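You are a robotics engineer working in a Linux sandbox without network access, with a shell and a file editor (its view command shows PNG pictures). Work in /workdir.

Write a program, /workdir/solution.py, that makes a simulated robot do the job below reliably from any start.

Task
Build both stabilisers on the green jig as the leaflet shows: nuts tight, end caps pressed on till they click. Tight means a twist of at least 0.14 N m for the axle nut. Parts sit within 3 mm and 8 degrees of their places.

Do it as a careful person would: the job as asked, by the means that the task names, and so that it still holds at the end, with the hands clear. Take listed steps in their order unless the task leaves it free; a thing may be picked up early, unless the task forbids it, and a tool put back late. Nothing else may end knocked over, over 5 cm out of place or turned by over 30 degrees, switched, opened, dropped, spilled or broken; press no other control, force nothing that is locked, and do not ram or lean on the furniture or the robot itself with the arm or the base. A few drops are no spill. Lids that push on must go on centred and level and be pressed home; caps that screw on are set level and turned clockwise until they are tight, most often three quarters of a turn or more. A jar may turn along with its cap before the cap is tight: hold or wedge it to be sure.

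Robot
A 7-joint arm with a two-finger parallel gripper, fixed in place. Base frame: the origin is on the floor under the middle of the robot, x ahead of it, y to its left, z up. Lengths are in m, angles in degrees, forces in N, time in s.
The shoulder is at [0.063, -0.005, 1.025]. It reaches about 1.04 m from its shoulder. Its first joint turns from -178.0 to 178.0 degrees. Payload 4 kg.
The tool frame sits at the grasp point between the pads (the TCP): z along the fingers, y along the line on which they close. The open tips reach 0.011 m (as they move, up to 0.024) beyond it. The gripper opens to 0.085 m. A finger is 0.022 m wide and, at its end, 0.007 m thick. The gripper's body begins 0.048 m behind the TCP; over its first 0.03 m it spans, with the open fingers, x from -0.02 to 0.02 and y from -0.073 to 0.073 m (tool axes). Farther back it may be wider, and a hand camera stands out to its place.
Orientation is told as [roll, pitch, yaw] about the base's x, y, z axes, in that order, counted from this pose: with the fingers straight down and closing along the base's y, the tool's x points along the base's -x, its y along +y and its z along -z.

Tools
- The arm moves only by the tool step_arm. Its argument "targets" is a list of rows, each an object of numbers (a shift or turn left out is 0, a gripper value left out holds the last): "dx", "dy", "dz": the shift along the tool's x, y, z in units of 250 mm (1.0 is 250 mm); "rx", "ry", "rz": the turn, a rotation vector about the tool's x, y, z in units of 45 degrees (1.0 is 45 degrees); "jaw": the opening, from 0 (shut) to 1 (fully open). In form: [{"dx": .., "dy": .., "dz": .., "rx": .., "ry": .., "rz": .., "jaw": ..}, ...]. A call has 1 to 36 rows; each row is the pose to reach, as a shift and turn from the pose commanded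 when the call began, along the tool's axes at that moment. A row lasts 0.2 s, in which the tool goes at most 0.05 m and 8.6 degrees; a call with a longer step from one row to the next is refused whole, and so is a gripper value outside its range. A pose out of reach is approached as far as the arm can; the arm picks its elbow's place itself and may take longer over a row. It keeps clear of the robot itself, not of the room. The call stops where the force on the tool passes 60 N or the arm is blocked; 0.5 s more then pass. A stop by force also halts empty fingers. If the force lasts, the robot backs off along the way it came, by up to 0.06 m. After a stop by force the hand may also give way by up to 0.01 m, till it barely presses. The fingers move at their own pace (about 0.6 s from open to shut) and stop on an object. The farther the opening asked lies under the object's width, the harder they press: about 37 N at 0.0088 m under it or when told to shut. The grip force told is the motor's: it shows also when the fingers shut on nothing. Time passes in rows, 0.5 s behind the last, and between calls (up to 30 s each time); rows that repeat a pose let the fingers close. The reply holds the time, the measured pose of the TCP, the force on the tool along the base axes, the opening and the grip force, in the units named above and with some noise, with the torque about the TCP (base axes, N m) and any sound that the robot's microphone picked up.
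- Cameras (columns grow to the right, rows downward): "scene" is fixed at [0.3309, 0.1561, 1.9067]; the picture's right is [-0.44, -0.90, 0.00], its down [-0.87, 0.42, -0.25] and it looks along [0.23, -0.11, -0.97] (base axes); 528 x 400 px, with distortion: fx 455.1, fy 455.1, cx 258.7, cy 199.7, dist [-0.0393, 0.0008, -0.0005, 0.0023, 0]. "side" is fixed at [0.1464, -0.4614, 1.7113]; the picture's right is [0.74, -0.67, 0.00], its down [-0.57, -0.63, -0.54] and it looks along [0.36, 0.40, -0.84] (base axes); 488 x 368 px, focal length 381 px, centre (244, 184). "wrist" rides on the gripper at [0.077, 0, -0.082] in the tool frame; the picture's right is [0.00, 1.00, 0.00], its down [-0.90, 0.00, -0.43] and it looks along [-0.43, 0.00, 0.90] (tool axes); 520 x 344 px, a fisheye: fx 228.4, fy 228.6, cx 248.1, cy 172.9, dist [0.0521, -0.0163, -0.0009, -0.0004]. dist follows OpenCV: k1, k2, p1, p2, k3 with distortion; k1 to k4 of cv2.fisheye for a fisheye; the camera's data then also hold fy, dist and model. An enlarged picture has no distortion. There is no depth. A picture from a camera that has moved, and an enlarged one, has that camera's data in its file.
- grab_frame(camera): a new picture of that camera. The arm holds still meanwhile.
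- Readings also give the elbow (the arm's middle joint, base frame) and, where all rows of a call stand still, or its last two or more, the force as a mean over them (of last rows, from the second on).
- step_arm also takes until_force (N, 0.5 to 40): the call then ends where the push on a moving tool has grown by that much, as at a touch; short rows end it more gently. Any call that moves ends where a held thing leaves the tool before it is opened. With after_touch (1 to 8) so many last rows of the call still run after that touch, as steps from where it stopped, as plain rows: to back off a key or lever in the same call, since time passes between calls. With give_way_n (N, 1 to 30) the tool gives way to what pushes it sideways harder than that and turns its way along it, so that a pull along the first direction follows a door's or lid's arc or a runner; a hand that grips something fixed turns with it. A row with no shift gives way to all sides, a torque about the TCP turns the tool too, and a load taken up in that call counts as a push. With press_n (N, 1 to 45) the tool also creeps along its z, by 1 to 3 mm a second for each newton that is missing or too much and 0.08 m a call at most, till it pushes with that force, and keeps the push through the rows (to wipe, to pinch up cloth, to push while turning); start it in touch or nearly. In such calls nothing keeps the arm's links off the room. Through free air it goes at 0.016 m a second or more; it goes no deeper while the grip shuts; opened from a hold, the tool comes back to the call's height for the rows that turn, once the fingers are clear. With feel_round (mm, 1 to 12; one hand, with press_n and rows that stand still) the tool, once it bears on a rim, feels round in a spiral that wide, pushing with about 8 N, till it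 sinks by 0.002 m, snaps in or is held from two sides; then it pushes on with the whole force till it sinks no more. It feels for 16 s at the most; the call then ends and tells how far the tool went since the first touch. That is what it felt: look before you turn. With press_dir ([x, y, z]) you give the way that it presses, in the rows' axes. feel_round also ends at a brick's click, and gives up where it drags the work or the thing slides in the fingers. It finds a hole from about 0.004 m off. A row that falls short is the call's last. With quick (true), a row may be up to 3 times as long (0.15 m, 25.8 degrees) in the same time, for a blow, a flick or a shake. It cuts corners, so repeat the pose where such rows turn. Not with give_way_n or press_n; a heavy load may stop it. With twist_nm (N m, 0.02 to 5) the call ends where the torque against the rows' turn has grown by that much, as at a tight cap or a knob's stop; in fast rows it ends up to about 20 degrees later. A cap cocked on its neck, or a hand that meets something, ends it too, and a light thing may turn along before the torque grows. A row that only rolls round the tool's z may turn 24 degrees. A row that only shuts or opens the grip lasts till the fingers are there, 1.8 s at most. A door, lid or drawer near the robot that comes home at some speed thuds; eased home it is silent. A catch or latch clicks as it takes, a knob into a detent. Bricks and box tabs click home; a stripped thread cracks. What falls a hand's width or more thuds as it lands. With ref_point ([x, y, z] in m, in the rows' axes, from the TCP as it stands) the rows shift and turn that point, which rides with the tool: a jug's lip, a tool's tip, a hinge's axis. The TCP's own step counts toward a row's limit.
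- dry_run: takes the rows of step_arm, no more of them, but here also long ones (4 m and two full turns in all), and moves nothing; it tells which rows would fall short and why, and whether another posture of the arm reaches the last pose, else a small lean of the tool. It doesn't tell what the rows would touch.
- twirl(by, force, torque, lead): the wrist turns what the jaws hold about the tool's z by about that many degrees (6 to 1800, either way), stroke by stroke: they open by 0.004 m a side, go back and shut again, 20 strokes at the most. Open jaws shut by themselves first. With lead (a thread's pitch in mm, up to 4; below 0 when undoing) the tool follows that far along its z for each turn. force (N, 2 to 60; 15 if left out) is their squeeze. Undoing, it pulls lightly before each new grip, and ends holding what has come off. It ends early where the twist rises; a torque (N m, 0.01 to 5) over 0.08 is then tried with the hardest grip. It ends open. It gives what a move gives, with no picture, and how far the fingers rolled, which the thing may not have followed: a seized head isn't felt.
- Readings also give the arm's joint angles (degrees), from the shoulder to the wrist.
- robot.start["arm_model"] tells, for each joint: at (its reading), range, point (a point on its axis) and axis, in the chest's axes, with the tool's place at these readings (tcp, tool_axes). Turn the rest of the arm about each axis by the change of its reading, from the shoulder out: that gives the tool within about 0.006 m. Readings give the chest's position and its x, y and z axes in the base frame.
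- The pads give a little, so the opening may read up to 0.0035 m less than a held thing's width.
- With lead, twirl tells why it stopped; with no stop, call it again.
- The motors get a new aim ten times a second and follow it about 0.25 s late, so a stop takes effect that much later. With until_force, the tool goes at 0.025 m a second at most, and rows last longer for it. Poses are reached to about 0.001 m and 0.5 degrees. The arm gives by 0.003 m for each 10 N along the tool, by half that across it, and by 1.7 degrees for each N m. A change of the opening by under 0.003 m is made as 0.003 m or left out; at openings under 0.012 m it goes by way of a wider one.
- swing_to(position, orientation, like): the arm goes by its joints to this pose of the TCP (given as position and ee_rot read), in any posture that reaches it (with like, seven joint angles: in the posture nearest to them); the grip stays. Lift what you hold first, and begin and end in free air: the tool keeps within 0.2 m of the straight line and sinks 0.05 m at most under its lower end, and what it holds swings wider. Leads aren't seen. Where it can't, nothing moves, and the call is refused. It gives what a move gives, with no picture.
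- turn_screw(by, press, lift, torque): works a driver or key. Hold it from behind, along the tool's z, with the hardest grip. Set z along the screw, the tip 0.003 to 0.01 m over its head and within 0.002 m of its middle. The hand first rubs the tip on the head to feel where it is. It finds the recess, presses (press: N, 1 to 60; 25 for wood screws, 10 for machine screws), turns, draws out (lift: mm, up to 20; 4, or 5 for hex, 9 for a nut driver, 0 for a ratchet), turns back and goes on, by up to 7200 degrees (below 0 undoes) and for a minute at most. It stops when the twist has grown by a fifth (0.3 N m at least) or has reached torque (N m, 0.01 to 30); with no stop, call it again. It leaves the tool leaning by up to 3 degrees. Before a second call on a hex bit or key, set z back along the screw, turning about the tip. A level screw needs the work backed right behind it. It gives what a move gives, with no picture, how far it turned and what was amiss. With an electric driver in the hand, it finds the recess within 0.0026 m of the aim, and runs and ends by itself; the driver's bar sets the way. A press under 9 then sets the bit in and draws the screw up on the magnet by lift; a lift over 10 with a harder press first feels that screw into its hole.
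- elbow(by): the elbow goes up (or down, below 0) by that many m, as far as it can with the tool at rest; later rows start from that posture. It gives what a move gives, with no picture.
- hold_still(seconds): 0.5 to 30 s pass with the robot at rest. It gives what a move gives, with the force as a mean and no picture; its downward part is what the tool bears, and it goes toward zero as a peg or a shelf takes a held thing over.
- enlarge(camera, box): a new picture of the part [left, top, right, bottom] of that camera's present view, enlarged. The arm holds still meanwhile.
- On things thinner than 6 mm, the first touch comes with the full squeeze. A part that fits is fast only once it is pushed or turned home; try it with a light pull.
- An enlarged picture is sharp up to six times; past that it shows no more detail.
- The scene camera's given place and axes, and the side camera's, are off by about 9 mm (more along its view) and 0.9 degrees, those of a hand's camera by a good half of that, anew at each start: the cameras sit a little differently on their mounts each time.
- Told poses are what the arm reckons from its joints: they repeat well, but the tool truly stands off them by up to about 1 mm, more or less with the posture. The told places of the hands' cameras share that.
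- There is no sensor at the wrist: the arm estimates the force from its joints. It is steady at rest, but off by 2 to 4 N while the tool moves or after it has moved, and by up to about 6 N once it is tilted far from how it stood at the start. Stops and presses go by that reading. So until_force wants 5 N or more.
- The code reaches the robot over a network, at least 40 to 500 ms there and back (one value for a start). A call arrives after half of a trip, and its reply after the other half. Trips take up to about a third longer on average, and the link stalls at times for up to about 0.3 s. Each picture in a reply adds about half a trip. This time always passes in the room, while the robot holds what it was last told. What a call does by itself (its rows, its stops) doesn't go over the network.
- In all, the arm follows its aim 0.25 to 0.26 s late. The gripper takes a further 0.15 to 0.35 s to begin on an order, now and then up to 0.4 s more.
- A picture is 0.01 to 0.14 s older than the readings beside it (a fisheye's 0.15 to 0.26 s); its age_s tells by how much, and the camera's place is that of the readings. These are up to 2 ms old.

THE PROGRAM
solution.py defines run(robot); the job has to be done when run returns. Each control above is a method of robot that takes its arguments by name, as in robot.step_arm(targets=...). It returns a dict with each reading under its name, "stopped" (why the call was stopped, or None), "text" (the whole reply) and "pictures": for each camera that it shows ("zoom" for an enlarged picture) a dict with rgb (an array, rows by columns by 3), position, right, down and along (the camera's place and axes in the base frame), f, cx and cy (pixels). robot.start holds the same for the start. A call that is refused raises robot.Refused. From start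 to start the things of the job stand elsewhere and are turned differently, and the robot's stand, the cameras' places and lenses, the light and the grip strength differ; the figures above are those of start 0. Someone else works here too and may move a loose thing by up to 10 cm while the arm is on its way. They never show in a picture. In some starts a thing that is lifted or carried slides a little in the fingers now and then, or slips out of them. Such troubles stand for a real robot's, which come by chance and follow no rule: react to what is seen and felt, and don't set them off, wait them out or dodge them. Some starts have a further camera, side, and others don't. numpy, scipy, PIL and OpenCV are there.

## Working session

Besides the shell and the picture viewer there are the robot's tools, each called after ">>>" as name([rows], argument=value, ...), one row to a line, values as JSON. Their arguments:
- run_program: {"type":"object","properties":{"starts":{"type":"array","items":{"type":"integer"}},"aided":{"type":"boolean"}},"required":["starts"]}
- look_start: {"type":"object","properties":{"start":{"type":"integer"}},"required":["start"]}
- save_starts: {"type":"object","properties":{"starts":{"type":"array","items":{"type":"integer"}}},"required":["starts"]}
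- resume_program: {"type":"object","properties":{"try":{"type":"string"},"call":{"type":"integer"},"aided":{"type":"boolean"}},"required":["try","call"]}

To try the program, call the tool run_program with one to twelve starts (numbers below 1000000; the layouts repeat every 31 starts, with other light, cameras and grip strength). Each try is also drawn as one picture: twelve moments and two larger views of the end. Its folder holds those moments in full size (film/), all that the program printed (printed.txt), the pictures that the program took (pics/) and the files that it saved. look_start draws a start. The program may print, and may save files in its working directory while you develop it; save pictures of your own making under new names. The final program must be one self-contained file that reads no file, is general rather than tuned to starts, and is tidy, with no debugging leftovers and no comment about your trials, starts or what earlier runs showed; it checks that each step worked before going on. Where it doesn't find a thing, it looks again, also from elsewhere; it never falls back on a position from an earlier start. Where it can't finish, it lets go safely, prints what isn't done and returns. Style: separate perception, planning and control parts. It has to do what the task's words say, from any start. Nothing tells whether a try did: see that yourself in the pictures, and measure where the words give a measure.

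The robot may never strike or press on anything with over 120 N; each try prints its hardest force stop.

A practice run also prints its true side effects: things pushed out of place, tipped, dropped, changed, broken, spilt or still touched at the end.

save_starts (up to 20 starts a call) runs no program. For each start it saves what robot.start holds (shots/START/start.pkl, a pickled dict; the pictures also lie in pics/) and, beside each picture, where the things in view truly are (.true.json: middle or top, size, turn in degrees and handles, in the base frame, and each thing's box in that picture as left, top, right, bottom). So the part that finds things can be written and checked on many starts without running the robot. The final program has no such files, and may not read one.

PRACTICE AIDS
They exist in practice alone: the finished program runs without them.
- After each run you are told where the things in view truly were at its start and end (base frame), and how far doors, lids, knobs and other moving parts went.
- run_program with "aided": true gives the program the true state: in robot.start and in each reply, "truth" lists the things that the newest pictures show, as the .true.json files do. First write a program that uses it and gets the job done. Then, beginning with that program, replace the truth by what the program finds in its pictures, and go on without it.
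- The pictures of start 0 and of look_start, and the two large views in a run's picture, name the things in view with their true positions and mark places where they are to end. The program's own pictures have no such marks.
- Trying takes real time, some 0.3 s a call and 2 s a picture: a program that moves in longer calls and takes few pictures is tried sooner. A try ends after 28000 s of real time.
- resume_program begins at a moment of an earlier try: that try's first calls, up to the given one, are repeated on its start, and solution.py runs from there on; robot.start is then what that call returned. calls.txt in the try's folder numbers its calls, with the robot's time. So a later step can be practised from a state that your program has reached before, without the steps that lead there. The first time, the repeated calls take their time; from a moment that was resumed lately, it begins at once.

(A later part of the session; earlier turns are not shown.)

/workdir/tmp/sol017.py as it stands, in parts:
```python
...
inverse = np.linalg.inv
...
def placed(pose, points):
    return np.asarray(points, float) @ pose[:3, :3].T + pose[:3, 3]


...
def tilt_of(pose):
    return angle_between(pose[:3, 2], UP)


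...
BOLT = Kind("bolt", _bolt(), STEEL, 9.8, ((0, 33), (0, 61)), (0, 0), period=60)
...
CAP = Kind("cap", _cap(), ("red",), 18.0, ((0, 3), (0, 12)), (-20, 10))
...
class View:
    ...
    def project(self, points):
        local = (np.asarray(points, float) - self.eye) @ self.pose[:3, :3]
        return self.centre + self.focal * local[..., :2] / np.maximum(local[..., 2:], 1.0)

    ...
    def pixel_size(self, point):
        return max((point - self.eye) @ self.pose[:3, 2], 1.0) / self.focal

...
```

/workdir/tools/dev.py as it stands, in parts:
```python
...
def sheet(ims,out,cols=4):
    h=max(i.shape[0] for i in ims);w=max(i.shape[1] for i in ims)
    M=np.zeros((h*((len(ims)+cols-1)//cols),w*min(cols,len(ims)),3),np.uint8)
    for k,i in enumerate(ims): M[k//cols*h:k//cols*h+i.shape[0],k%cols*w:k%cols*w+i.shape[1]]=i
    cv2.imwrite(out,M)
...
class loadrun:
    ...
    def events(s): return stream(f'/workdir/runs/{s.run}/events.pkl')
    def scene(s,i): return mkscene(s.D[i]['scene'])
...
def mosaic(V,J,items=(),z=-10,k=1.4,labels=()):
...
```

```bash
cd /workdir && cat src/65_cell.py src/70_job.py src/42_calibrate.py
```

```text
class Mishap(Exception):
    """Something went wrong that another try may mend."""


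class GiveUp(Exception):
    """The job cannot be finished."""


class Cell:
    """The arm, its camera and what is known of the scene, with the ways to get about and look round."""

    def __init__(self, robot):
        self.arm = Arm(robot)
        self.camera = Camera(robot, self.arm)
        self.scene = Scene()
        self.reach = Reach(robot.start)
        self.planner = Planner(self.reach, self.scene)
        self.held = None  # the grasp of the part in the fingers
        self.lost_at = None  # where a part was last known to be before it went missing

    def check_hold(self):
        if self.held and self.arm.opening < self.held.least:
            name, self.held, self.lost_at = self.held.kind.name, None, self.arm.pose[:3, 3]
            raise Mishap(f"the {name} slipped out of the fingers")

    def travel(self, goal):
        arm, held = self.arm, self.held
        if goal is None:
            raise Mishap("a pose is out of reach")
        if abs(arm.joints[2]) > 50:
            arm.raise_elbow()
        load = placed(held.part, held.kind.shape.hull[::10]) if held else np.zeros((0, 3))
        for _ in range(3):
            path = self.planner.route(arm.aim, arm.joints[-1], goal, arm.opening if held else FULL_OPENING, load)
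            arrived = arm.follow(path, step=30 if held else 45, opening=None if held else FULL_OPENING)
            self.check_hold()
            if arrived:
                return
            self.unwind()
        raise Mishap("the arm was held up on its way")

    def unwind(self):
        """Go up to a high place in the arm's plainest posture."""
        arm, reach = self.arm, self.reach
        arm.rise(max(reach.shoulder[2] - arm.aim[2, 3], 1))
        bearing = reach.bearing(arm.pose[:3, 3])
        arm.swing_to(reach.pose_at((bearing, 400, 310, 0, -25, 0)), like=(bearing, 14, 0, 94, 0, 47, 0))
        self.check_hold()

    def view_from(self, point, distance, roll=0.0, lean=-20.0):
        self.travel(self.planner.viewpoint(self.camera.mount, point, distance, roll, lean))

    def find_jig(self):
        self.unwind()
        for bearing in (5, 40, -30, 75, -65, 22, -12):
            self.travel(self.reach.pose_at((bearing, 400, 330, 0, -32, 0)))
            ahead = placed(self.arm.pose @ self.camera.mount, (0, -20, 400))
            self.scene.jig = find_jig(self.camera.look(ahead, 500))
            if self.scene.jig is not None:
                return
        raise GiveUp("the jig was not found")

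    def sight_sockets(self):
        sockets, sightings = [self.scene.jig @ shift(x, y) for x, y in SOCKETS], []
        for number, distance, roll, lean in [(0, 200, 80, 0), (0, 200, 0, -30), (0, 280, -80, -10),
                                             (1, 200, -80, 0), (1, 280, 0, 0), (1, 200, 80, -25)]:
            self.view_from(sockets[number][:3, 3], distance, roll, lean)
            for seen in (number,) if roll else (0, 1):
                view = self.camera.look(sockets[seen][:3, 3], 40)
                pose = slide([view], SOCKET, sockets[seen], 24, 1)[1]
                share, pose = refine([view], SOCKET, pose, (9, 9, 9, 1, 1, 5), reach=2)
                if share > 0.5:
                    sightings.append((view, seen, pose))
        return sightings

    def calibrate(self):
        """Measure the sockets, the camera's true place and its colour cast."""
        scene, camera = self.scene, self.camera
        for _ in range(3):
            self.find_jig()
            sightings = self.sight_sockets()
            if len(sightings) < 5:
                continue
            correction, sockets, misfit = calibrate(sightings)
            if misfit > 0.5:
                continue
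            camera.correction, camera.gains = camera.correction @ correction, camera.gains * white_balance(sightings)
            scene.jig = np.mean(sockets, axis=0) @ shift(y=-SOCKETS[0][1])
            scene.stations = [Station(name, socket, raised(socket, BOLT_LENGTH))
                              for name, socket in zip(STATION_NAMES, sockets)]
            if len(sightings) >= 7:
                return
        raise GiveUp("the jig's sockets could not be measured")

    def photograph(self, x, ys, lean=-15.0):
        """Pictures of the bench at these places in the jig's frame, from one viewpoint."""
        jig = self.scene.jig
        points = placed(jig, [(x, y, -PLATE_HEIGHT) for y in ys])
        middle = points.mean(0)
        self.view_from(middle, 400, wrapped(heading(jig[:3, 1]) - self.reach.bearing(middle)), lean)
        return [self.camera.look(point, 130) for point in points]

    def take_stock(self, views):
        """Find afresh the loose parts that these views should show."""
        scene = self.scene

        def in_view(part):
            points = placed(part.pose, part.kind.shape.hull[::20])
            return np.any([view.shows(view.project(points)) for view in views], axis=0).mean() > 0.9

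        scene.loose = [part for part in scene.loose if not in_view(part)]
        scene.loose += find_parts(views, scene)

    def survey(self, attempt=0):
        """Look over the whole bench; each further attempt does so from other viewpoints."""
        scene = self.scene
        start, ys, lean = [(540, (-180, 10), -15), (450, (-200, -20, 160), -40), (600, (-170, 20), 10)][attempt]
        views = [view for x in np.linspace(start, -start, 7) for view in self.photograph(x, ys, lean)]
        if len(scene.boards) < 2:
            scene.boards = list(filter(None, (find_board(views, scene.jig, side) for side in (-1, 1))))
            scene.spots, scene.clutter = chart(views, scene.jig)
        self.take_stock(views)

    def choose(self, kind, station):
        """A loose part of this kind for the station; it is searched for if need be."""
        scene = self.scene
        if self.lost_at is not None:
            (x, y, _), self.lost_at = placed(inverse(scene.jig), self.lost_at), None
            self.take_stock(self.photograph(x, (y - 50, y + 50)))
        for attempt in range(4):
            parts = [part for part in scene.loose if part.kind is kind]
            if parts:
                return min(parts, key=lambda part: norm(part.middle - station.tip[:3, 3]) + 1000 * part.failures)
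            if attempt < 3:
                self.survey(attempt)
        raise GiveUp(f"no loose {kind.name} was found")


# ======================================================================================
# Control: handling the parts
# ======================================================================================

class Handler(Cell):
    """Picks parts up and sets them down."""

    def look_at(self, part):
        return self.camera.look(part.middle, part.kind.shape.radius + 15)

    def examine(self, part):
        """Measure the part from the side and then from above its grasp, where the hand stays."""
        scene, planner, shape = self.scene, self.planner, part.kind.shape
        grasp = planner.grasp(part)
        roll = self.reach.coordinates(grasp.tool)[5] if grasp else 0
        self.view_from(part.middle, 190 + shape.radius, roll - np.copysign(70, roll), 0)
        views = [self.look_at(part)]
        if grasp:
            gap = planner.hand_gap(scene.terrain(), grasp.tool, FULL_OPENING, FULL_OPENING, margin=18)
            self.travel(raised(grasp.tool, max(55 + 0.6 * shape.radius, 26 - gap)))
        else:
            self.view_from(part.middle, 190 + shape.radius)
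        views.append(self.look_at(part))
        for view in views:
            view.screens += [(other.kind.shape, other.pose) for other in scene.loose + scene.fitted
                             if other is not part and norm(other.middle - part.middle) < 2 * other.kind.shape.radius]
        fit = pinpoint(views, part)
        scene.loose.remove(part)
        if fit.score < 0.45:
            others = find_parts(views, scene, {part.kind: 1})
            fit = max([fit] + [pinpoint(views, other) for other in others], key=lambda found: found.score)
        if fit.score < 0.3:
            self.lost_at = part.middle
            raise Mishap(f"the {part.kind.name} is no longer where it was seen")
        part.pose = fit.pose
        scene.loose.append(part)

    def pick(self, part):
        arm, name = self.arm, part.kind.name
        self.examine(part)
        part.failures += 1
        grasp = self.planner.grasp(part)
        if grasp is None:
            raise Mishap(f"the fingers have no room round the {name}")
        above = raised(grasp.tool, max(arm.aim[2, 3] - grasp.tool[2, 3], 55))
        if norm(motion_values(inverse(arm.aim) @ above)) > 8:
            self.travel(above)
        arm.move(above, opening=grasp.opening, rest=3)
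        if arm.ease(raised(grasp.tool, 12)):
            arm.ease(grasp.tool)
        if arm.stopped:
            self.planner.bumps.append(grasp.tool)
            arm.rise(1)
        if arm.pose[2, 3] < grasp.tool[2, 3] + 3.5:
            arm.set_jaws(grasp.closing)
        if not grasp.least < arm.opening < grasp.width + 3:
            self.lost_at = part.middle
            self.let_go(grasp.opening)
            raise Mishap(f"the fingers missed the {name}")
        # The pads centre the part between them, but it keeps its place along them.
        grasp.part = small_motion(motion_values(inverse(arm.pose) @ grasp.tool) * (1, 0, 1, 0, 1, 0)) @ grasp.part
        self.held = grasp
        self.scene.loose.remove(part)
        arm.rise(30, step=10)
        self.check_hold()

    def measure_hold(self, also=()):
        """See how the held part sits in the fingers. Gives the view, which takes in these points too."""
        held, shape = self.held, self.held.kind.shape
        points = np.array([placed(self.arm.pose @ held.part, shape.middle), *also])
        views = [self.camera.look(points.mean(0), shape.radius + 16)]
        self.check_hold()
        fit = find_held(views, held.kind, views[0].tool @ held.part)
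        if held.kind is BOLT:
            views.append(self.camera.look(fit.pose[:3, 3], 15))
            fit.pose = turned_to_head(views[1:], fit.pose)
        if fit.score > 0.3:
            held.part = inverse(views[0].tool) @ fit.pose
        views[-1].screens.append((shape, fit.pose))
        return views[-1]

    def let_go(self, opening):
        self.arm.set_jaws(opening)
        self.held = None
        self.arm.rise(60, step=15)

    def set_down(self):
        """Leave the held part on a free spot, from where it can be taken with a better grasp."""
        for last in (False, True):
            tool, part = self.planner.set_down(self.held) or (None, None)
            if tool is None:
                raise GiveUp(f"there is no place to set the {self.held.kind.name} down")
            self.travel(raised(tool, 35))
            if not last:
                self.measure_hold()
        if not self.arm.ease(raised(tool, -0.5), touching=True):
            self.check_hold()
            self.arm.rise(1)
        self.let_go(self.held.width + 14)
        self.scene.loose.append(part)

    def stand_down(self):
        """Empty the hand, as gently as can still be done, and lift it clear."""
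        with contextlib.suppress(Mishap, GiveUp, self.arm.robot.Refused):
            if self.held:
                self.set_down()
        if self.held:
            self.arm.ease(raised(self.arm.aim, self.scene.bench - self.arm.aim[2, 3]))
            self.let_go(self.held.opening)
        self.arm.rise(80)


class Builder(Handler):
    """Fits parts on the jig."""

    def fetch(self, kind, station):
        """Get a part of this kind into the fingers in such a way that it can be fitted."""
        part = self.choose(kind, station)
        for _ in range(4):
            self.pick(part)
            if self.held.allows_fitting():
                return
            self.set_down()
            part = self.scene.loose[-1]
        raise Mishap(f"the {kind.name} could not be stood upright")

    def track_tip(self, station, view, reach):
        """Measure the top of the station's bolt, which has some play."""
        pose = slide([view], BOLT_TIP, station.tip, reach, 0.4)[1]
        share, pose = refine([view], BOLT_TIP, pose, (2, 2, 0, 0, 0, 0))
        if share > 0.3 and norm((pose - station.socket)[:2, 3]) < 3:
            station.tip = pose

    def hover(self, station, height, rim):
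        """Hold the part above the station and measure both. Gives the tool's pose for the seated part."""
        kind = self.held.kind

        def delivery():
            tool = self.planner.delivery(self.held, station.seat(height))
            if tool is None:
                raise Mishap(f"the {kind.name} cannot be fitted as it is held")
            return tool

        tool = delivery()
        seat = tool @ self.held.part
        self.travel(raised(tool, rim - height + 30))
        view = self.measure_hold([station.tip[:3, 3]] if kind.shape.radius < 30 else ())
        if not self.held.allows_fitting(12):
            raise Mishap(f"the {kind.name} has swivelled in the fingers")
        if kind is BOLT:
            share, socket = refine([view], SOCKET, station.socket, (1, 1, 0, 0, 0, 0))
            if share > 0.5:
                station.tip = raised(socket, BOLT_LENGTH)
        elif kind is not WHEEL:
            self.track_tip(station, view, 0.8)
        if kind in (BOLT, BRACKET):
            axes = seat[:3, :3]
        else:
            axes = levelled(tool @ self.held.part)[:3, :3]
        return frame(axes, station.seat(height)[:3, 3]) @ inverse(self.held.part)

    def enter(self, at_rim, twists):
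        """Take the part just past a rim, wiggling it if it bears on that. Tells whether it went in."""
        arm = self.arm
        for height in (9, 2):
            if arm.aim[2, 3] > at_rim[2, 3] + height and not arm.ease(raised(at_rim, height)):
                self.check_hold()
                return False
        arm.move(raised(at_rim, -4.5), step=1.1, rest=1, touching=True)
        for radius, twist in zip((0.6, 1.1, 1.7, 0.7), twists):
            self.check_hold()
            if arm.pose[2, 3] > at_rim[2, 3] - 3.4:
                arm.wiggle((at_rim @ self.held.part)[:3, 3], radius, twist)
        return arm.pose[2, 3] < at_rim[2, 3] - 3.4

    def place(self, station, height):
        """Put the held part on the station's bolt, or the bolt into its socket."""
        arm, held = self.arm, self.held
        rims = {BOLT: [SOCKET_HEIGHT], WHEEL: [BOLT_LENGTH, height + BUSH.height],
                BRACKET: [BOLT_LENGTH, PIN_TOP - BRACKET_RISE]}.get(held.kind, [BOLT_LENGTH])
        twists = {BOLT: (3, 6, 6, 8), BRACKET: (0.7, 1.2, 2)}.get(held.kind, (0, 0, 0))
        for _ in range(3):
            tool = self.hover(station, height, rims[0])
            arm.move(raised(tool, max(rims[0] - height + 20, arm.aim[2, 3] - tool[2, 3] - 10)), step=10)
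            if all(self.enter(raised(tool, rim - height), twists) for rim in rims):
                break
            arm.move(raised(tool, rims[0] - height + 30), step=5)
        else:
            raise Mishap(f"the {held.kind.name} would not go on")
        gap = self.planner.hand_gap(self.scene.terrain(), tool, held.width + 5, held.width + 12)
        if not arm.ease(raised(tool, np.clip(1 - gap, 0, rims[-1] - height - 4.5)), touching=True):
            arm.rise(0.5, touching=True)
        self.let_go(held.width + 12)

    def over_bolt(self, station, height, yaws=range(0, 360, 20)):
        """The easiest pose with the tool pointing down the bolt and its TCP this high above the plate."""
        poses = [shift(*station.seat(height)[:3, 3]) @ leaning(yaw, 0) for yaw in yaws]
        return min(poses, key=self.reach.strain)

    def inspect(self, kind, height, station):
        """Look at the station. Gives the part on it and how far that stands above its seat."""
        seat = station.seat(height)
        self.travel(self.over_bolt(station, BOLT_LENGTH + 50 + 0.5 * kind.shape.radius))
        points = np.array([placed(seat, kind.shape.middle), station.tip[:3, 3]])
        view = self.camera.look(points.mean(0), kind.shape.radius + 0.3 * norm(points[1] - points[0]) + 8)
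        if kind is not CAP:
            self.track_tip(station, view, 3)
        if kind is not BOLT:
            view.screens.append((BOLT.shape, station.seat(0)))
        part = find_on_bolt(view, kind, seat, (SOCKET_HEIGHT if kind is BOLT else BOLT_LENGTH - height) + 2)
        proud = part.pose[2, 3] - seat[2, 3]
        if part.score < 0.38:
            station.served, self.lost_at = False, seat[:3, 3] if self.lost_at is None else self.lost_at
            raise Mishap(f"the {kind.name} is not on the jig")
        if proud > {BUSH: 9, NUT: 15, CAP: 9}.get(kind, 4.5):
            station.served = False
            self.scene.loose.append(part)
            raise Mishap(f"the {kind.name} is stuck above its seat")
        return part, proud

    def run_down(self, nut, height, station):
        """Screw the nut down and tighten it. Tells whether the twist rose."""
        arm = self.arm
        flats = heading(nut.pose[:3, 0]) + np.arange(30, 360, 60)
        grip = self.over_bolt(station, height + tip_reach(NUT.width) + 2.5, flats)
        to_go = nut.pose[2, 3] - station.seat(height)[2, 3]

        def twirl(lift, angle, torque):
            arm.ease(frame(swing(arm.aim[:3, 2], -UP) @ arm.aim[:3, :3], grip[:3, 3] + np.clip(lift, 0, 4) * UP))
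            return arm.twirl(angle, torque)

        self.travel(raised(grip, 45))
        arm.set_jaws(NUT.width + 12)
        for count in range(4):
            snug = twirl(to_go - 3.5 * count - 1, 1800, SNUG_TORQUE)
            if arm.stopped:
                break
        for _ in range(2 * snug):
            twirl(0, 30, FINAL_TORQUE)
        self.let_go(NUT.width + 12)
        return snug

    def tighten(self, nut, height, station):
        for _ in range(3):
            snug = self.run_down(nut, height, station)
            nut, proud = self.inspect(NUT, height, station)
            if snug and proud < 4:
                return
        raise GiveUp(f"the {station.name} nut could not be tightened")

    def click(self, height, station):
        """Press the cap home with the shut fingers."""
        arm = self.arm
        for force in (28, 36, 44):
            home = self.over_bolt(station, height + CAP.height + tip_reach(0))
            self.travel(raised(home, 35))
            arm.set_jaws(0)
            arm.ease(raised(home, -1))
            arm.press(force)
            arm.rise(35, step=15)
            self.inspect(CAP, height, station)
            if arm.clicks:
                return
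        raise GiveUp(f"the {station.name} cap did not click home")

    def fit(self, kind, height, station):
        if not station.served:
            self.fetch(kind, station)
            station.served, self.arm.clicks = True, 0
            self.place(station, height)
        part, _ = self.inspect(kind, height, station)
        if kind is NUT:
            self.tighten(part, height, station)
        elif kind is CAP:
            self.click(height, station)
        self.scene.fitted.append(Part(kind, station.seat(height)))
        station.served, self.lost_at = False, None


# ======================================================================================
# The job
# ======================================================================================

def persist(builder, action, *arguments, tries=12):
    """Do the action, beginning it again after each mishap."""
    for _ in range(tries):
        try:
            if builder.held:
                builder.set_down()
            return action(*arguments)
        except (Mishap, builder.arm.robot.Refused) as mishap:
            print(f"Trying again: {mishap}.")
    raise GiveUp("too many tries went wrong")


def run(robot):
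    builder = Builder(robot)
    todo = [(kind, height, number) for kind, height in STEPS for number in range(len(SOCKETS))]
    try:
        persist(builder, builder.calibrate)
        persist(builder, builder.survey)
        while todo:
            kind, height, number = todo[0]
            persist(builder, builder.fit, kind, height, builder.scene.stations[number])
            todo.pop(0)
        print("Both stabilisers are built.")
    except GiveUp as reason:
        print(f"Stopped, because {reason}.")
        print("Not done:", ", ".join(f"{STATION_NAMES[number]} {kind.name}" for kind, _, number in todo))
    builder.stand_down()


def calibrate(sightings):
    """From sightings (view, socket number, socket pose) taken from several sides, find how the
    camera is off its given place. Gives that correction, both sockets and the misfit."""
    marks = tube(17, 0, SOCKET_HEIGHT).edges(1e4 * UP, 15)[0]
    seen = [(view.pose, number, placed(inverse(view.pose) @ pose, marks)) for view, number, pose in sightings]

    def sockets(values):
        places = values[6:].reshape(2, 3)
        return [shift(*place) @ turn("z", heading(places[1] - places[0])) for place in places]

    def misfit(values):
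        correction, poses = small_motion(values[:6]), sockets(values)
        errors = []
        for camera, number, points in seen:
            error = placed(inverse(camera @ correction) @ poses[number], marks) - points
            depth = (error * unit(points)).sum(1, keepdims=True) * unit(points)
            errors.append(error - 0.9 * depth)
        return np.ravel(errors)

    guesses = [np.mean([pose[:3, 3] for _, n, pose in sightings if n == number], axis=0) for number in (0, 1)]
    result = least_squares(misfit, np.r_[np.zeros(6), np.ravel(guesses)], loss="soft_l1", f_scale=0.3)
    return small_motion(result.x[:6]), sockets(result.x), np.sqrt(np.mean(result.fun ** 2))


def white_balance(sightings):
    """Gains for the three channels that turn the sockets' tops a middle grey."""
    marks = tube(13.5, SOCKET_HEIGHT - 0.1, SOCKET_HEIGHT).edges(1e4 * UP, 3)[0]
    greys = [view.colours(view.project(placed(pose, marks))[None])[0] for view, _, pose in sightings]
    return 115 / np.median(np.vstack(greys), axis=0)
```

```bash
cd /workdir && cat build.sh exp/devhead.py tools/dev.py tools/ev.py tools/show.py tools/sum.sh tools/lg.sh tools/ed.py tools/mkstate.py exp/r1.py; ls runs | tail -30
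```

```text
#!/bin/sh
cd /workdir; cat src/*.py "$@" > solution.py; python -m py_compile solution.py

import pickle as _pk, time as _time, sys as _sys, re as _re, traceback as _tb
_LOG=open('log.txt','w'); _T0=_time.time(); _VF=open('views.pkl','wb'); _EF=open('events.pkl','wb')
np.set_printoptions(precision=1,suppress=True,linewidth=200)
class _S: t=0; n=0; call=0; cell=None
def log(*a): print(f'[{_time.time()-_T0:.0f} t{_S.t:.0f} c{_S.call} v{_S.n-1}]',*[f'{x:.2f}' if isinstance(x,(float,np.floating)) else x for x in a],file=_LOG,flush=True)
def _ev(**k): _pk.dump(k,_EF); _EF.flush()
def _snap(sc): return dict(jig=sc.jig,boards=[(1 if s is board_shape(1) else -1,p) for s,p in sc.boards],spots=sc.spots,clutter=np.float32(sc.clutter),loose=[(p.kind.name,p.pose) for p in sc.loose],fitted=[(p.kind.name,p.pose) for p in sc.fitted],stations=[(s.name,s.socket,s.tip) for s in sc.stations])
def _j(p): return placed(inverse(_S.cell.scene.jig),p)
def _rel(a,b): return np.r_[b[:3,3]-a[:3,3],motion_values(b@inverse(a))[3:]]
def _wrap(owner,name,after,before=None):
    f=owner[name] if isinstance(owner,dict) else getattr(owner,name)
    def _w(*a,**k):
        b=before(*a,**k) if before else None
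        r=f(*a,**k)
        if after: after(r,b,*a,**k)
        return r
    owner.__setitem__(name,_w) if isinstance(owner,dict) else setattr(owner,name,_w)
def _a(v,b,self,*a):
    f=_sys._getframe(2)
    while f.f_code.co_name in('look','<lambda>','_w','look_at'): f=f.f_back
    v.n=_S.n; _S.n+=1; _S.call+=1; c=_S.cell
    _pk.dump(dict(pose=v.pose,tool=v.tool,focal=v.focal,centre=v.centre,tag=f.f_code.co_name,args=a,opening=self.arm.opening,joints=self.arm.joints,corr=self.correction,mount=self.given_mount,gains=self.gains,call=_S.call,scene=_snap(c.scene)),_VF); _VF.flush()
_wrap(Camera,'look',_a)
def _a(r,b,self,reply):
    _S.t=reply['t']; _S.call+=hasattr(self,'aim')
    x=' | '.join(l for l in reply['text'].split('\n') if not l.startswith(('t:','position','ee_rot','elbow','chest','joint','wrist_force','moment','grip_width','finger_force','mean force','pictures')))
    if x and hasattr(self,'aim'): log('   said:',x[:260],self.force,'op',self.opening)
_wrap(Arm,'_read',_a)
_wrap(Cell,'__init__',None,lambda self,r: setattr(_S,'cell',self))
_wrap(Cell,'unwind',lambda r,b,s: log('unwind',b,s.arm.joints),lambda s:s.arm.joints)
_wrap(Arm,'raise_elbow',lambda r,b,s: log('elbow',b,s.joints),lambda s:s.joints)
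_wrap(Arm,'wiggle',lambda r,b,s,p,ra,tw: log('   wiggle',ra,tw,'dz',s.pose[2,3]-b,s.force),lambda s,*a:s.pose[2,3])
G=globals()
_wrap(G,'calibrate',lambda r,b,s: log('cal',len(s),motion_values(r[0]),r[2]))
def _pp(p): return f"{p.kind.name} {p.score:.2f}"+(f"/t{tilt_of(p.pose):.0f}" if tilt_of(p.pose)>3 else '')+f"@{','.join(str(int(x)) for x in _j(p.middle)[:2])}"
_wrap(G,'find_parts',lambda r,b,v,*a: log('found',len(v),'views',len(r),' '.join(map(_pp,r))))
def _a(r,b,views,part,*a): log(' pinpoint',_pp(r),'z',_j(r.pose[:3,3])[2],r.middle-part.middle); _ev(what='pinpoint',views=[v.n for v in views],kind=r.kind.name,guess=part.pose,pose=r.pose,score=r.score)
_wrap(G,'pinpoint',_a)
def _a(r,b,views,kind,e,*a): T=inverse(views[0].tool); log(' held',kind.name,r.score,_rel(T@e,T@r.pose)); _ev(what='held',views=[v.n for v in views],kind=kind.name,guess=e,pose=r.pose,score=r.score)
_wrap(G,'find_held',_a)
def _a(r,b,view,kind,e,*a): log(' onbolt',kind.name,r.score,_rel(e,r.pose)); _ev(what='onbolt',views=[view.n],kind=kind.name,guess=e,pose=r.pose,score=r.score)
_wrap(G,'find_on_bolt',_a)
_wrap(G,'turned_to_head',lambda r,b,v,p,*a: log('  head',heading((inverse(p)@r)[:3,0])))
def _a(r,b,views,shape,pose,*a,**k):
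    if shape in (BOLT_TIP,SOCKET) and _S.cell.scene.stations:
        n='tip' if shape is BOLT_TIP else 'socket'; log('  '+n,r[0],min(((r[1]-s.socket)[:2,3] for s in _S.cell.scene.stations),key=norm)); _ev(what=n,views=[v.n for v in views],kind=n,guess=pose,pose=r[1],score=r[0])
_wrap(G,'refine',_a)
_wrap(Handler,'pick',lambda r,b,s,p: log(' picked lean',s.held.lean,s.held.part[:3,3],'op',s.arm.opening,s.arm.squeeze,s.arm.joints))
_wrap(Handler,'set_down',lambda r,b,s: log(' set down',_pp(s.scene.loose[-1])))
_wrap(Handler,'let_go',None,lambda s,o,*a: s.held and log('  let go at',_j((s.arm.pose@s.held.part)[:3,3]),'tilt',tilt_of(s.arm.pose@s.held.part),s.arm.force))
_wrap(Builder,'enter',lambda r,b,s,t,*a: log('  enter',r,(s.arm.pose@s.held.part-t@s.held.part)[:3,3],s.arm.force))
_wrap(Arm,'twirl',lambda r,b,s,a,t: log('  twirled',a,t,r))
_wrap(Builder,'fit',None,lambda s,k,h,st: log('FIT',k.name,st.name))
Mishap.__init__=lambda s,m: log('MISHAP',m)
GiveUp.__init__=lambda s,m: log('GIVEUP',m)
_run=run
def run(robot):
    try: _run(robot)
    except BaseException: log('CRASH',_tb.format_exc()); raise
    log('END')
import glob,json,os,pickle,sys
for f in sorted(glob.glob('/workdir/src/*.py')):
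    exec(compile(open(f).read(),f,'exec'))
np.set_printoptions(precision=2,suppress=True,linewidth=170)
def load(f,corr=np.eye(4)):
    c=json.load(open(f[:-3]+'json')); rgb=cv2.imread(f)[...,::-1].copy()
    R=Rotation.from_matrix(np.array([c['right'],c['down'],c['along']]).T).as_matrix()
    return View(rgb,frame(R,np.array(c['position'])*1000)@corr,c['f'],(c['cx']-.5,c['cy']-.5))
def overlay(view,items,k=1,text=None,screened=True):
    im=cv2.resize(np.clip(view.rgb[...,::-1],0,255).astype(np.uint8),None,fx=k,fy=k,interpolation=cv2.INTER_CUBIC)
    for shape,pose in items:
        o=Outline(view,shape,pose,screened)
        if len(o.points)==0: continue
        px,_=o.drawn(pose); _,_,off,cl=o.measure(pose,3)
        for p,a,c in zip(px,off,cl):
            q=np.round((p+.5)*k-.5).astype(int)
            cv2.circle(im,(int(q[0]),int(q[1])),1 if k>=3.5 else 0,(0,255,0) if abs(a)<1.8 and c>.4 else (255,0,255),-1)
    if text: cv2.putText(im,text,(3,14),0,.45,(0,255,255),1)
    return im
def sheet(ims,out,cols=4):
    h=max(i.shape[0] for i in ims);w=max(i.shape[1] for i in ims)
    M=np.zeros((h*((len(ims)+cols-1)//cols),w*min(cols,len(ims)),3),np.uint8)
    for k,i in enumerate(ims): M[k//cols*h:k//cols*h+i.shape[0],k%cols*w:k%cols*w+i.shape[1]]=i
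    cv2.imwrite(out,M)
def stream(f):
    out=[]
    with open(f,'rb') as h:
        while True:
            try: x=pickle.load(h)
            except Exception: return out
            out+=x if isinstance(x,list) else [x]
KINDS={k.name:k for k,_ in STEPS}
class loadrun:
    def __init__(s,run):
        s.run=run; s.D=stream(f'/workdir/runs/{run}/views.pkl'); s.F=sorted(glob.glob(f'/workdir/runs/{run}/pics/*zoom.png'),key=lambda f:int(f.split('/')[-1].split('_')[0])); s.C={}; s.F=s.F[max(len(s.F)-len(s.D),0):]
    def __len__(s): return min(len(s.D),len(s.F))
    def __iter__(s): return (s[i] for i in range(len(s)))
    def __getitem__(s,i):
        if i not in s.C:
            d,f=s.D[i],s.F[i]; o=int(round(d.get('opening',85)))
            v=View(cv2.imread(f)[...,::-1]*np.float32(d.get('gains',1)),d['pose'],d['focal'],d['centre'],d['tool'],[(finger_shape(o,o),d['tool'])]); v.d=d; v.tag=d['tag']; v.file=f; v.n=i; s.C[i]=v
        return s.C[i]
    def events(s): return stream(f'/workdir/runs/{s.run}/events.pkl')
    def scene(s,i): return mkscene(s.D[i]['scene'])
def mkscene(d):
    sc=Scene(); sc.jig=d['jig']; sc.boards=[(board_shape(k),p) for k,p in d['boards']]; sc.spots=d['spots']
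    sc.loose=[Part(KINDS[n],p) for n,p in d['loose']]; sc.fitted=[Part(KINDS[n],p) for n,p in d['fitted']]; sc.stations=[Station(*x) for x in d['stations']]
    return sc
def reach_of(start): return Reach(pickle.load(open(f'/workdir/shots/{start}/start.pkl','rb')))
def truth_pose(t):
    return shift(*(1000*np.array(t['centre'])))@turn('z',t['yaw'])
def calib006(run):
    V=loadrun(run); T=pickle.load(open(f'/workdir/runs/{run}/truth.pkl','rb'))
    j=[t for t in T if 'jig' in t['name']][0]
    J=shift(1000*j['centre'][0],1000*j['centre'][1],762)@turn('z',j['yaw'])
    D=[]
    for i,v in enumerate([v for v in V if v.tag=='cal']):
        m,P=slide(v,SOCKET,J@shift(*SOCKETS[i%2],7.5),15,.7); q,P=refine([v],SOCKET,P,[5,5,5,1,1,5])
        o=Outline(v,SOCKET,P); px,n,off,cl=o.measure(P,3); k=(cl>.5)&(abs(off)<1.5)
        D.append((v,v.pose.copy(),o.points[k],px[k],n[k],i%2))
    def res(x):
        out=[]
        for v,p0,pts,px,n,i in D:
            v.pose=p0@small_motion(x[:6]); P=J@shift(*x[6:9])@turn('z',x[9])@shift(x[10]*(2*i-1),-48,7.5)
            out.append(((v.project(placed(P,pts))-px)*n).sum(1)*v.pixel_size(P[:3,3])); v.pose=p0
        return np.concatenate(out)
    o=least_squares(res,np.r_[np.zeros(10),72])
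    print(run,o.x,np.sqrt(np.mean(o.fun**2)))
    for v in V: v.pose=v.pose@small_motion(o.x[:6])
    return V,T,J@shift(*o.x[6:9])@turn('z',o.x[9])
from scipy.spatial import cKDTree
def fitdims(make,x0,cases,slack=[3,3,3,2,2,5],iters=4,reach=6):
    x=np.array(x0,float); poses=[c[1] for c in cases]
    for it in range(iters):
        S=make(*x); obs=[]
        for i,(vs,_) in enumerate(cases):
            q,poses[i]=refine(vs,S,poses[i],slack)
            for v in vs:
                o=Outline(v,S,poses[i]); px,n,off,cl=o.measure(poses[i],reach if it<iters-2 else 3); obs.append((v,i,px[cl>.5]))
        def res(y):
            S=make(*y[:len(x)]); out=[]
            for v,i,px in obs:
                P=shift(*y[len(x)+3*i:len(x)+3*i+3])@poses[i]
                d,n=Outline(v,S,P,False).drawn(P); k=cKDTree(d).query(px)[1]
                out.append(np.abs(((px-d[k])*n[k]).sum(1)))
            return np.r_[np.concatenate(out),(y[:len(x)]-x0)*.3]
        y0=np.r_[x,np.zeros(3*len(cases))]
        def jac(y):
            r=res(y); return np.array([np.clip((res(y+.01*e)-r)/.01,-20,20) for e in np.eye(len(y))]).T
        o=least_squares(res,y0,jac,loss='soft_l1',f_scale=.7,max_nfev=5); x=o.x[:len(x)]
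        poses=[shift(*o.x[len(x)+3*i:len(x)+3*i+3])@p for i,p in enumerate(poses)]
    return x,poses
def run006(s):
    C=pickle.load(open('/workdir/tmp/cal006.pkl','rb'))[s]; V=loadrun(f'006_start{s}')
    for v,d in zip(V,C[0]): v.pose=d['pose']
    return V,pickle.load(open(f'/workdir/runs/006_start{s}/truth.pkl','rb')),C[1]
S11=(31,32,33,36,37,38,41,44,45,46,49)
def run011(s):
    r=f'011_start{s}'; L=lambda n:pickle.load(open(f'/workdir/runs/{r}/{n}.pkl','rb'))
    return [v for v in loadrun(r) if v.tag=='survey'],L('truth'),L('jig')
def balanced(V,J):
    ring=np.array([(x+14*np.cos(a),y+14*np.sin(a),7.5) for x,y in SOCKETS for a in np.arange(0,6.2,.2)]); c=[]
    for v in V:
        px=v.project(placed(J,ring)); px=px[v.shows(px)]
        if len(px) and v.tag.startswith('survey'): c.append(v.colours(px[None])[0])
    g=115/np.median(np.vstack(c),0); out=[]
    for v in V:
        w=View((v.rgb*g).astype(np.float32),v.pose,v.focal,v.centre); w.tool,w.d,w.tag,w.file=v.tool,v.d,v.tag,v.file
        o=int(round(v.d.get('opening',85))); w.screens=[(finger_shape(o,o),w.tool)]; out.append(w)
    return out
def run011(s):
    r=f'011_start{s}'; L=lambda n:pickle.load(open(f'/workdir/runs/{r}/{n}.pkl','rb'))
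    return [v for v in balanced(loadrun(r),L('jig')) if v.tag=='survey'],L('truth'),L('jig')
def mosaic(V,J,items=(),z=-10,k=1.4,labels=()):
    xs,ys=np.meshgrid(np.arange(-640,640,1/k),np.arange(140,-300,-1/k)); P=placed(J,np.dstack([xs,ys,np.full(xs.shape,z)]))
    M=np.zeros(xs.shape+(3,),np.uint8); best=np.full(xs.shape,1e9)
    for v in V:
        px=v.project(P).astype(np.float32); d=np.abs(px-260).max(-1); im=cv2.remap(overlay(v,items),px[...,0],px[...,1],cv2.INTER_LINEAR)
        m=(d<best)&(d<259); M[m]=im[m]; best[m]=d[m]
    for t,p in labels:
        q=placed(inverse(J),p); cv2.putText(M,t,(int((q[0]+640)*k)-20,int((140-q[1])*k)-18),0,.42,(0,255,255),1)
    return M
import time,collections
ALL=collections.Counter([k for k,_ in STEPS]*2)
def scene011(s):
    V,T,J=run011(s); sc=Scene(); sc.jig=J; sc.boards=list(zip([board_shape(-1),board_shape(1)],pickle.load(open('/workdir/tmp/boards.pkl','rb'))[s])); sc.sockets=[J@shift(x,y) for x,y in SOCKETS]
    return V,T,sc
exec(open('/workdir/tools/dev.py').read())
import re
# ev.py 'what kind' scale cols run[:a:b]...   fitted overlays
pat,k,cols=sys.argv[1],float(sys.argv[2]),int(sys.argv[3]); ims=[]
SH={'tip':BOLT_TIP,'socket':SOCKET,**{n:x.shape for n,x in KINDS.items()}}
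for r in sys.argv[4:]:
    r,*ab=r.split(':'); ab=[int(x) for x in ab] or [0,9999]; V=loadrun(r)
    for e in V.events():
        if re.search(pat,e['what']+' '+e['kind']) and ab[0]<=e['views'][-1]<=ab[-1]:
            for i in e['views']:
                ims.append(overlay(V[i],[(SH[e['kind']],e['pose'])],k,f"{r[-3:]} {i} {e['what']} {e['score']:.2f} t{tilt_of(e['pose']):.0f}"))
sheet(ims,'/workdir/tmp/a.png',cols)
exec(open('/workdir/tools/dev.py').read())
import re
# show.py pattern scale cols run[:a:b]...   raw views
pat,k,cols=sys.argv[1],float(sys.argv[2]),int(sys.argv[3]); ims=[]
for r in sys.argv[4:]:
    r,*ab=r.split(':'); ab=[int(x) for x in ab] or [0,9999]; V=loadrun(r)
    for i in range(ab[0],min(ab[-1]+1,len(V))):
        if re.search(pat,V.D[i]['tag']):
            v=V[i]; im=cv2.resize(overlay(v,[]),None,fx=k,fy=k,interpolation=cv2.INTER_AREA); cv2.putText(im,f'{r[-3:]} {i} {v.tag}',(3,14),0,.45,(0,255,255),1); ims.append(im)
sheet(ims,'/workdir/tmp/a.png',cols)
#!/bin/bash
# sum.sh NNN : one block per start with mishaps
for d in /workdir/runs/$1_*; do r=$(basename $d); s=${r#*start}; echo "== $r L$((s%31)) grip $(grep -m1 -o 'picked.* op [0-9.]* [0-9.]*' $d/log.txt | awk '{print $NF}') wiggles $(grep -c wiggle $d/log.txt) snaps $(grep -c snap $d/log.txt) stagings $(grep -c 'set down' $d/log.txt) $(tail -1 $d/log.txt)"; grep -h "MISHAP\|GIVEUP\|CRASH\|crack" $d/log.txt | sed -E 's/^\[[0-9]+ t[0-9]+ /[/; s/MISHAP the //; s/ out of the fingers//' | head -${2:-14} | tr '\n' ';'; echo; grep -h -i "refus\|Error" $d/printed.txt | head -3; done
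#!/bin/sh
sed -E 's/^\[[0-9]+ /[/; s/the force on the tool changed by as much as was asked/FORCE/; s/stopped in row/stop/' /workdir/runs/$1/log.txt | tr -s ' ' | cut -c1-${2:-200}
def sub(f,a,b):
    f='/workdir/'+f; s=open(f).read(); assert s.count(a)==1,(f,a,s.count(a)); open(f,'w').write(s.replace(a,b))
def between(f,a,b,new):
    f='/workdir/'+f; s=open(f).read(); i=s.index(a); j=s.index(b,i) if b else len(s); open(f,'w').write(s[:i]+new+s[j:])
exec(open('/workdir/tools/dev.py').read())
import base64
# mkstate.py RUN CALL -> exp/state.py : resumed(robot) gives a Builder in the state of the last picture up to that call
r,c=sys.argv[1],int(sys.argv[2]); d=[d for d in loadrun(r).D if d['call']<=c][-1]; s=int(r.split('start')[1].split('_')[0])
st=pickle.load(open(f'/workdir/shots/{s%31}/start.pkl','rb'))
blob=base64.b64encode(pickle.dumps(dict(d={k:d[k] for k in('scene','corr','mount','gains')},arm_model=st['arm_model'])))
open('/workdir/exp/state.py','w').write(f'''
import base64 as _b64
_ST=_pk.loads(_b64.b64decode({blob!r}))
class _R:
    def __init__(s,r,st): s.r,s.start=r,st
    def __getattr__(s,n): return getattr(s.r,n)
def resumed(robot):
    st=dict(robot.hold_still(seconds=.5)); st['arm_model']=_ST['arm_model']; st['pictures']=robot.grab_frame(camera='wrist')['pictures']
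    b=Builder(_R(robot,st)); d=_ST['d']; c=b.camera; c.correction,c.given_mount,c.gains,c.pictures=d['corr'],d['mount'],d['gains'],99
    K={{k.name:k for k,_ in STEPS}}; sc=b.scene; d=d['scene']
    sc.jig=d['jig']; sc.boards=[(board_shape(k),p) for k,p in d['boards']]; sc.spots=d['spots']; sc.clutter=d.get('clutter',np.zeros((0,3)))
    sc.loose=[Part(K[n],p) for n,p in d['loose']]; sc.fitted=[Part(K[n],p) for n,p in d['fitted']]; sc.stations=[Station(*x) for x in d['stations']]
    return b
''')
print(d['call'],d['tag'],[n for n,_ in d['scene']['loose']],len(d['scene']['fitted']))
def run(robot):
    b=resumed(robot); arm=b.arm; st=b.scene.stations[1]; seat=raised(st.tip,67.6-BOLT_LENGTH)
    def tr(full=False):
        T=[t for t in robot.grab_frame(camera='wrist')['truth'] if norm(1000*np.array(t['centre'][:2])-st.tip[:2,3])<20 and any(n in t['name'] for n in('nut','bolt','cap'))]
        return T if full else ' '.join(f"{t['name'][-3:]} {t['yaw']} {t['centre'][2]}" for t in T)
    def mom(a):
        R=[robot.hold_still(seconds=.5) for _ in range(3)]; log(a,'yaw',R[-1]['ee_rot'][2],'Mz',[r['moment'][2] for r in R],R[-1]['grip_width'],tr())
    def grab():
        nut=b.inspect(NUT,st,seat)
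        tool=b.over_bolt(st,heading(nut.pose[:3,0])+np.arange(30,360,60))
        grip=raised(tool,seat[2,3]-tool[2,3]+tip_reach(NUT.width)+2.5)
        b.travel(raised(grip,45)); arm.set_jaws(29); arm.ease(grip); mom('open'); arm.set_jaws(0); mom('shut')
    log(tr(True)); grab(); tot=0
    for a in [2]*2+[-6]*10+[10]*3+[4]*12:
        tot+=a; arm.move(arm.aim@turn('z',a),turn_step=2,touching=True); mom(tot)
    for tq in (.25,.4):
        arm.move(arm.aim@turn('z',-78 if tq==.25 else -60),turn_step=5,touching=True); mom('loose')
        arm.twirl(1.5,tq); log('twirled',tq,tr()); arm.twirl(1.5,tq); log('twirled',tq,tr())
        arm.rise(40,step=15)
        if tq==.25: grab()
    for st in b.scene.stations:
        persist(b,b.fit,CAP,78.0,st); log(tr())
011_start32
011_start33
011_start36
011_start37
011_start38
011_start41
011_start44
011_start45
011_start46
011_start49
012_start34
012_start40
012_start44
012_start46
013_start44
014_start44
015_start44
016_start44
017_start31
017_start32
017_start33
017_start36
017_start37
017_start38
017_start41
017_start45
017_start46
017_start49
017_start50
017_start75
```

```bash
cd /workdir && sed -i "s/sc.spots=d\['spots'\]$/sc.spots=d['spots']; sc.clutter=d.get('clutter',np.zeros((0,3)))/" tools/dev.py && tools/lg.sh 017_start50 420 | head -30; cat > tmp/s50.py <<'E'
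exec(open('/workdir/tools/dev.py').read())
r=sys.argv[1]
V=loadrun(r); S=[v for v in V if v.tag=='photograph'][:14]
n=S[-1].n+1; sc=V.scene(n)
print([ (p.kind.name, placed(inverse(sc.jig),p.middle).round(), round(tilt_of(p.pose))) for p in sc.loose if p.kind is BOLT])
cv2.imwrite('/workdir/tmp/a.png',mosaic(S,sc.jig,[(p.kind.shape,p.pose) for p in sc.loose],labels=[(p.kind.name,p.middle) for p in sc.loose]))
E
python tmp/s50.py 017_start50
```

```text
[t8 c2 v-1] unwind [ 68.1 17.2 2.9 77.2 -0.9 85.7 114.7] [66.2 13.9 -0.1 94.3 0.2 46.7 -0.2]
[t46 c28 v9] cal 8 [ 5. -2.6 -2.6 -0.2 -0.2 -0.4] 0.05
[t74 c56 v23] found 14 views 18 bracket 0.82@-199,-112 wheel 0.79@-489,-60 bracket 0.78@203,-101 wheel 0.75@438,-107 washer 0.96@298,-108 washer 0.95@-294,-70 washer 0.95@297,-58 washer 0.95@-294,-120 nut 0.87@-526,-180 spacer 0.85@-284,88 cap 0.83@241,-237 spacer 0.81@17,-176 cap 0.75@-129,-215 bolt 0.74@301,-250 bolt 0.74@301,-250 bush 0.66@350,-108 nut 0.64@370,-227 bush 0.46@-346,-120
[t74 c56 v23] FIT bolt left
[t115 c62 v25] head -30.00
[t115 c62 v25] pinpoint bolt 0.67@301,-250 z -19.96 [-0. 0.2 2.6]
[t115 c62 v25] MISHAP the fingers have no room round the bolt
[t115 c62 v25] FIT bolt left
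[t135 c68 v27] head -30.00
[t135 c68 v27] pinpoint bolt 0.66@301,-250 z -20.72 [-0.2 0.4 2. ]
[t135 c68 v27] MISHAP the fingers have no room round the bolt
[t135 c68 v27] FIT bolt left
[t146 c74 v29] head -30.00
[t146 c74 v29] pinpoint bolt 0.69@301,-250 z -19.71 [ 0.3 -0.1 1. ]
[t146 c74 v29] MISHAP the fingers have no room round the bolt
[t146 c74 v29] FIT bolt left
[t156 c80 v31] head -30.00
[t156 c80 v31] pinpoint bolt 0.65@301,-250 z -19.13 [ 0.1 -0.1 0.8]
[t156 c80 v31] MISHAP the fingers have no room round the bolt
[t156 c80 v31] FIT bolt left
[t166 c86 v33] head -30.00
[t166 c86 v33] pinpoint bolt 0.86@301,-250 z -20.42 [-0.1 0.1 -0.7]
[t166 c86 v33] MISHAP the fingers have no room round the bolt
[t166 c86 v33] FIT bolt left
[t177 c92 v35] head -30.00
[t177 c92 v35] pinpoint bolt 0.71@301,-250 z -20.25 [-0.2 0.1 -1.1]
[t177 c92 v35] MISHAP the fingers have no room round the bolt
[t177 c92 v35] FIT bolt left
[t187 c98 v37] head -30.00
[t187 c98 v37] pinpoint bolt 0.65@301,-250 z -20.16 [-0.1 0.1 0.3]
[('bolt', array([ 302., -250.,   22.]), 0), ('bolt', array([ 302., -250.,   22.]), 0)]
```

View /workdir/tmp/a.png

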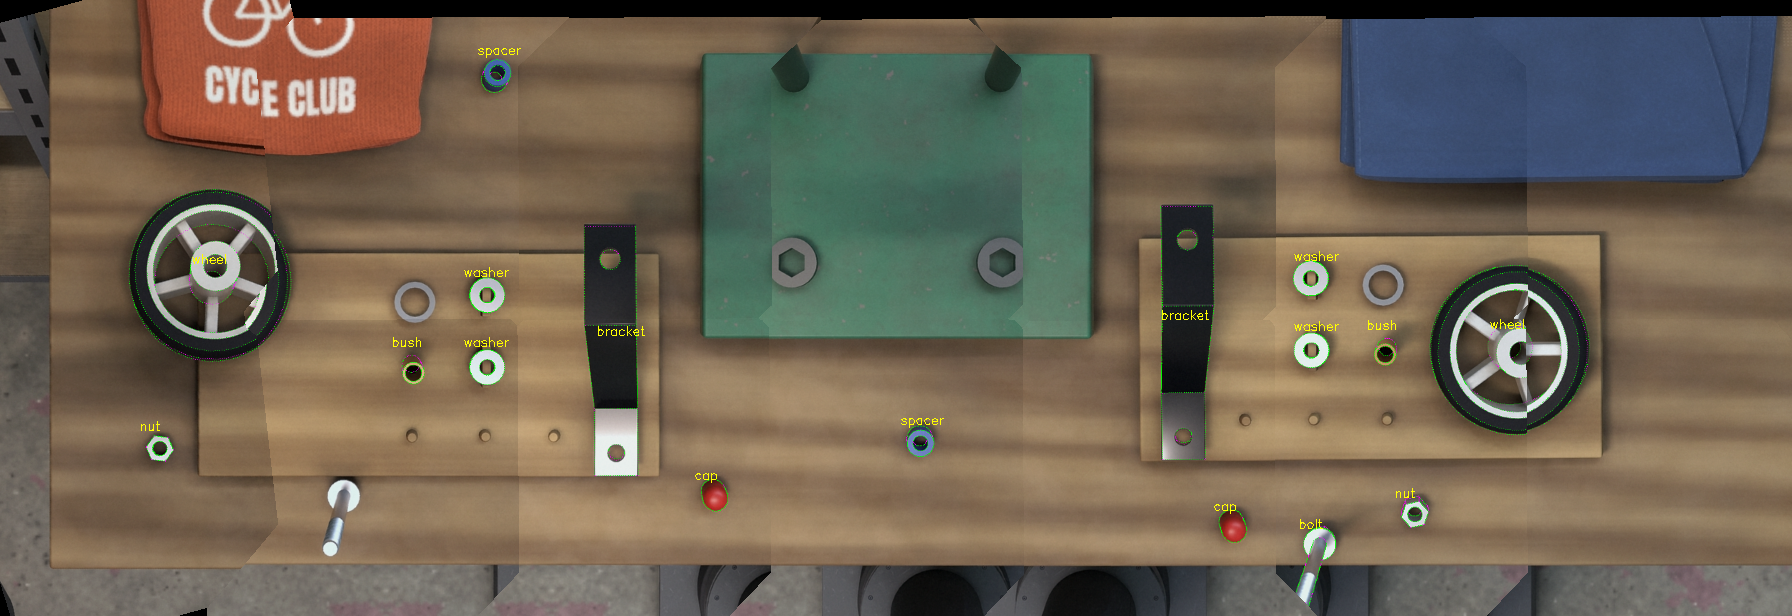

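```bash
cd /workdir && cat > tmp/caps.py <<'E'
exec(open('/workdir/tools/dev.py').read())
ims=[]; cases=[]
for d in sorted(glob.glob('/workdir/runs/017_*')):
    r=os.path.basename(d); V=loadrun(r)
    for e in V.events():
        if e['kind']=='cap' and e['what']=='pinpoint':
            if cases and cases[-1][0]==r and cases[-1][1]['views']==e['views']: continue
            cases.append((r,e))
            for i in e['views']:
                v=V[i]; m=placed(e['pose'],CAP.shape.middle); c=v.project(m); h=15/v.pixel_size(m)
                im=cv2.getRectSubPix(np.clip(v.rgb[...,::-1],0,255).astype(np.uint8),(int(2*h),)*2,tuple(c))
                im=cv2.resize(im,(130,130),interpolation=cv2.INTER_AREA); cv2.putText(im,f"{r[-2:]} {i} {e['score']:.2f} t{tilt_of(e['pose']):.0f}",(1,10),0,.38,(0,255,255),1); ims.append(im)
sheet(ims,'/workdir/tmp/a.png',12); print(len(cases))
E
python tmp/caps.py
```

```text
39
```

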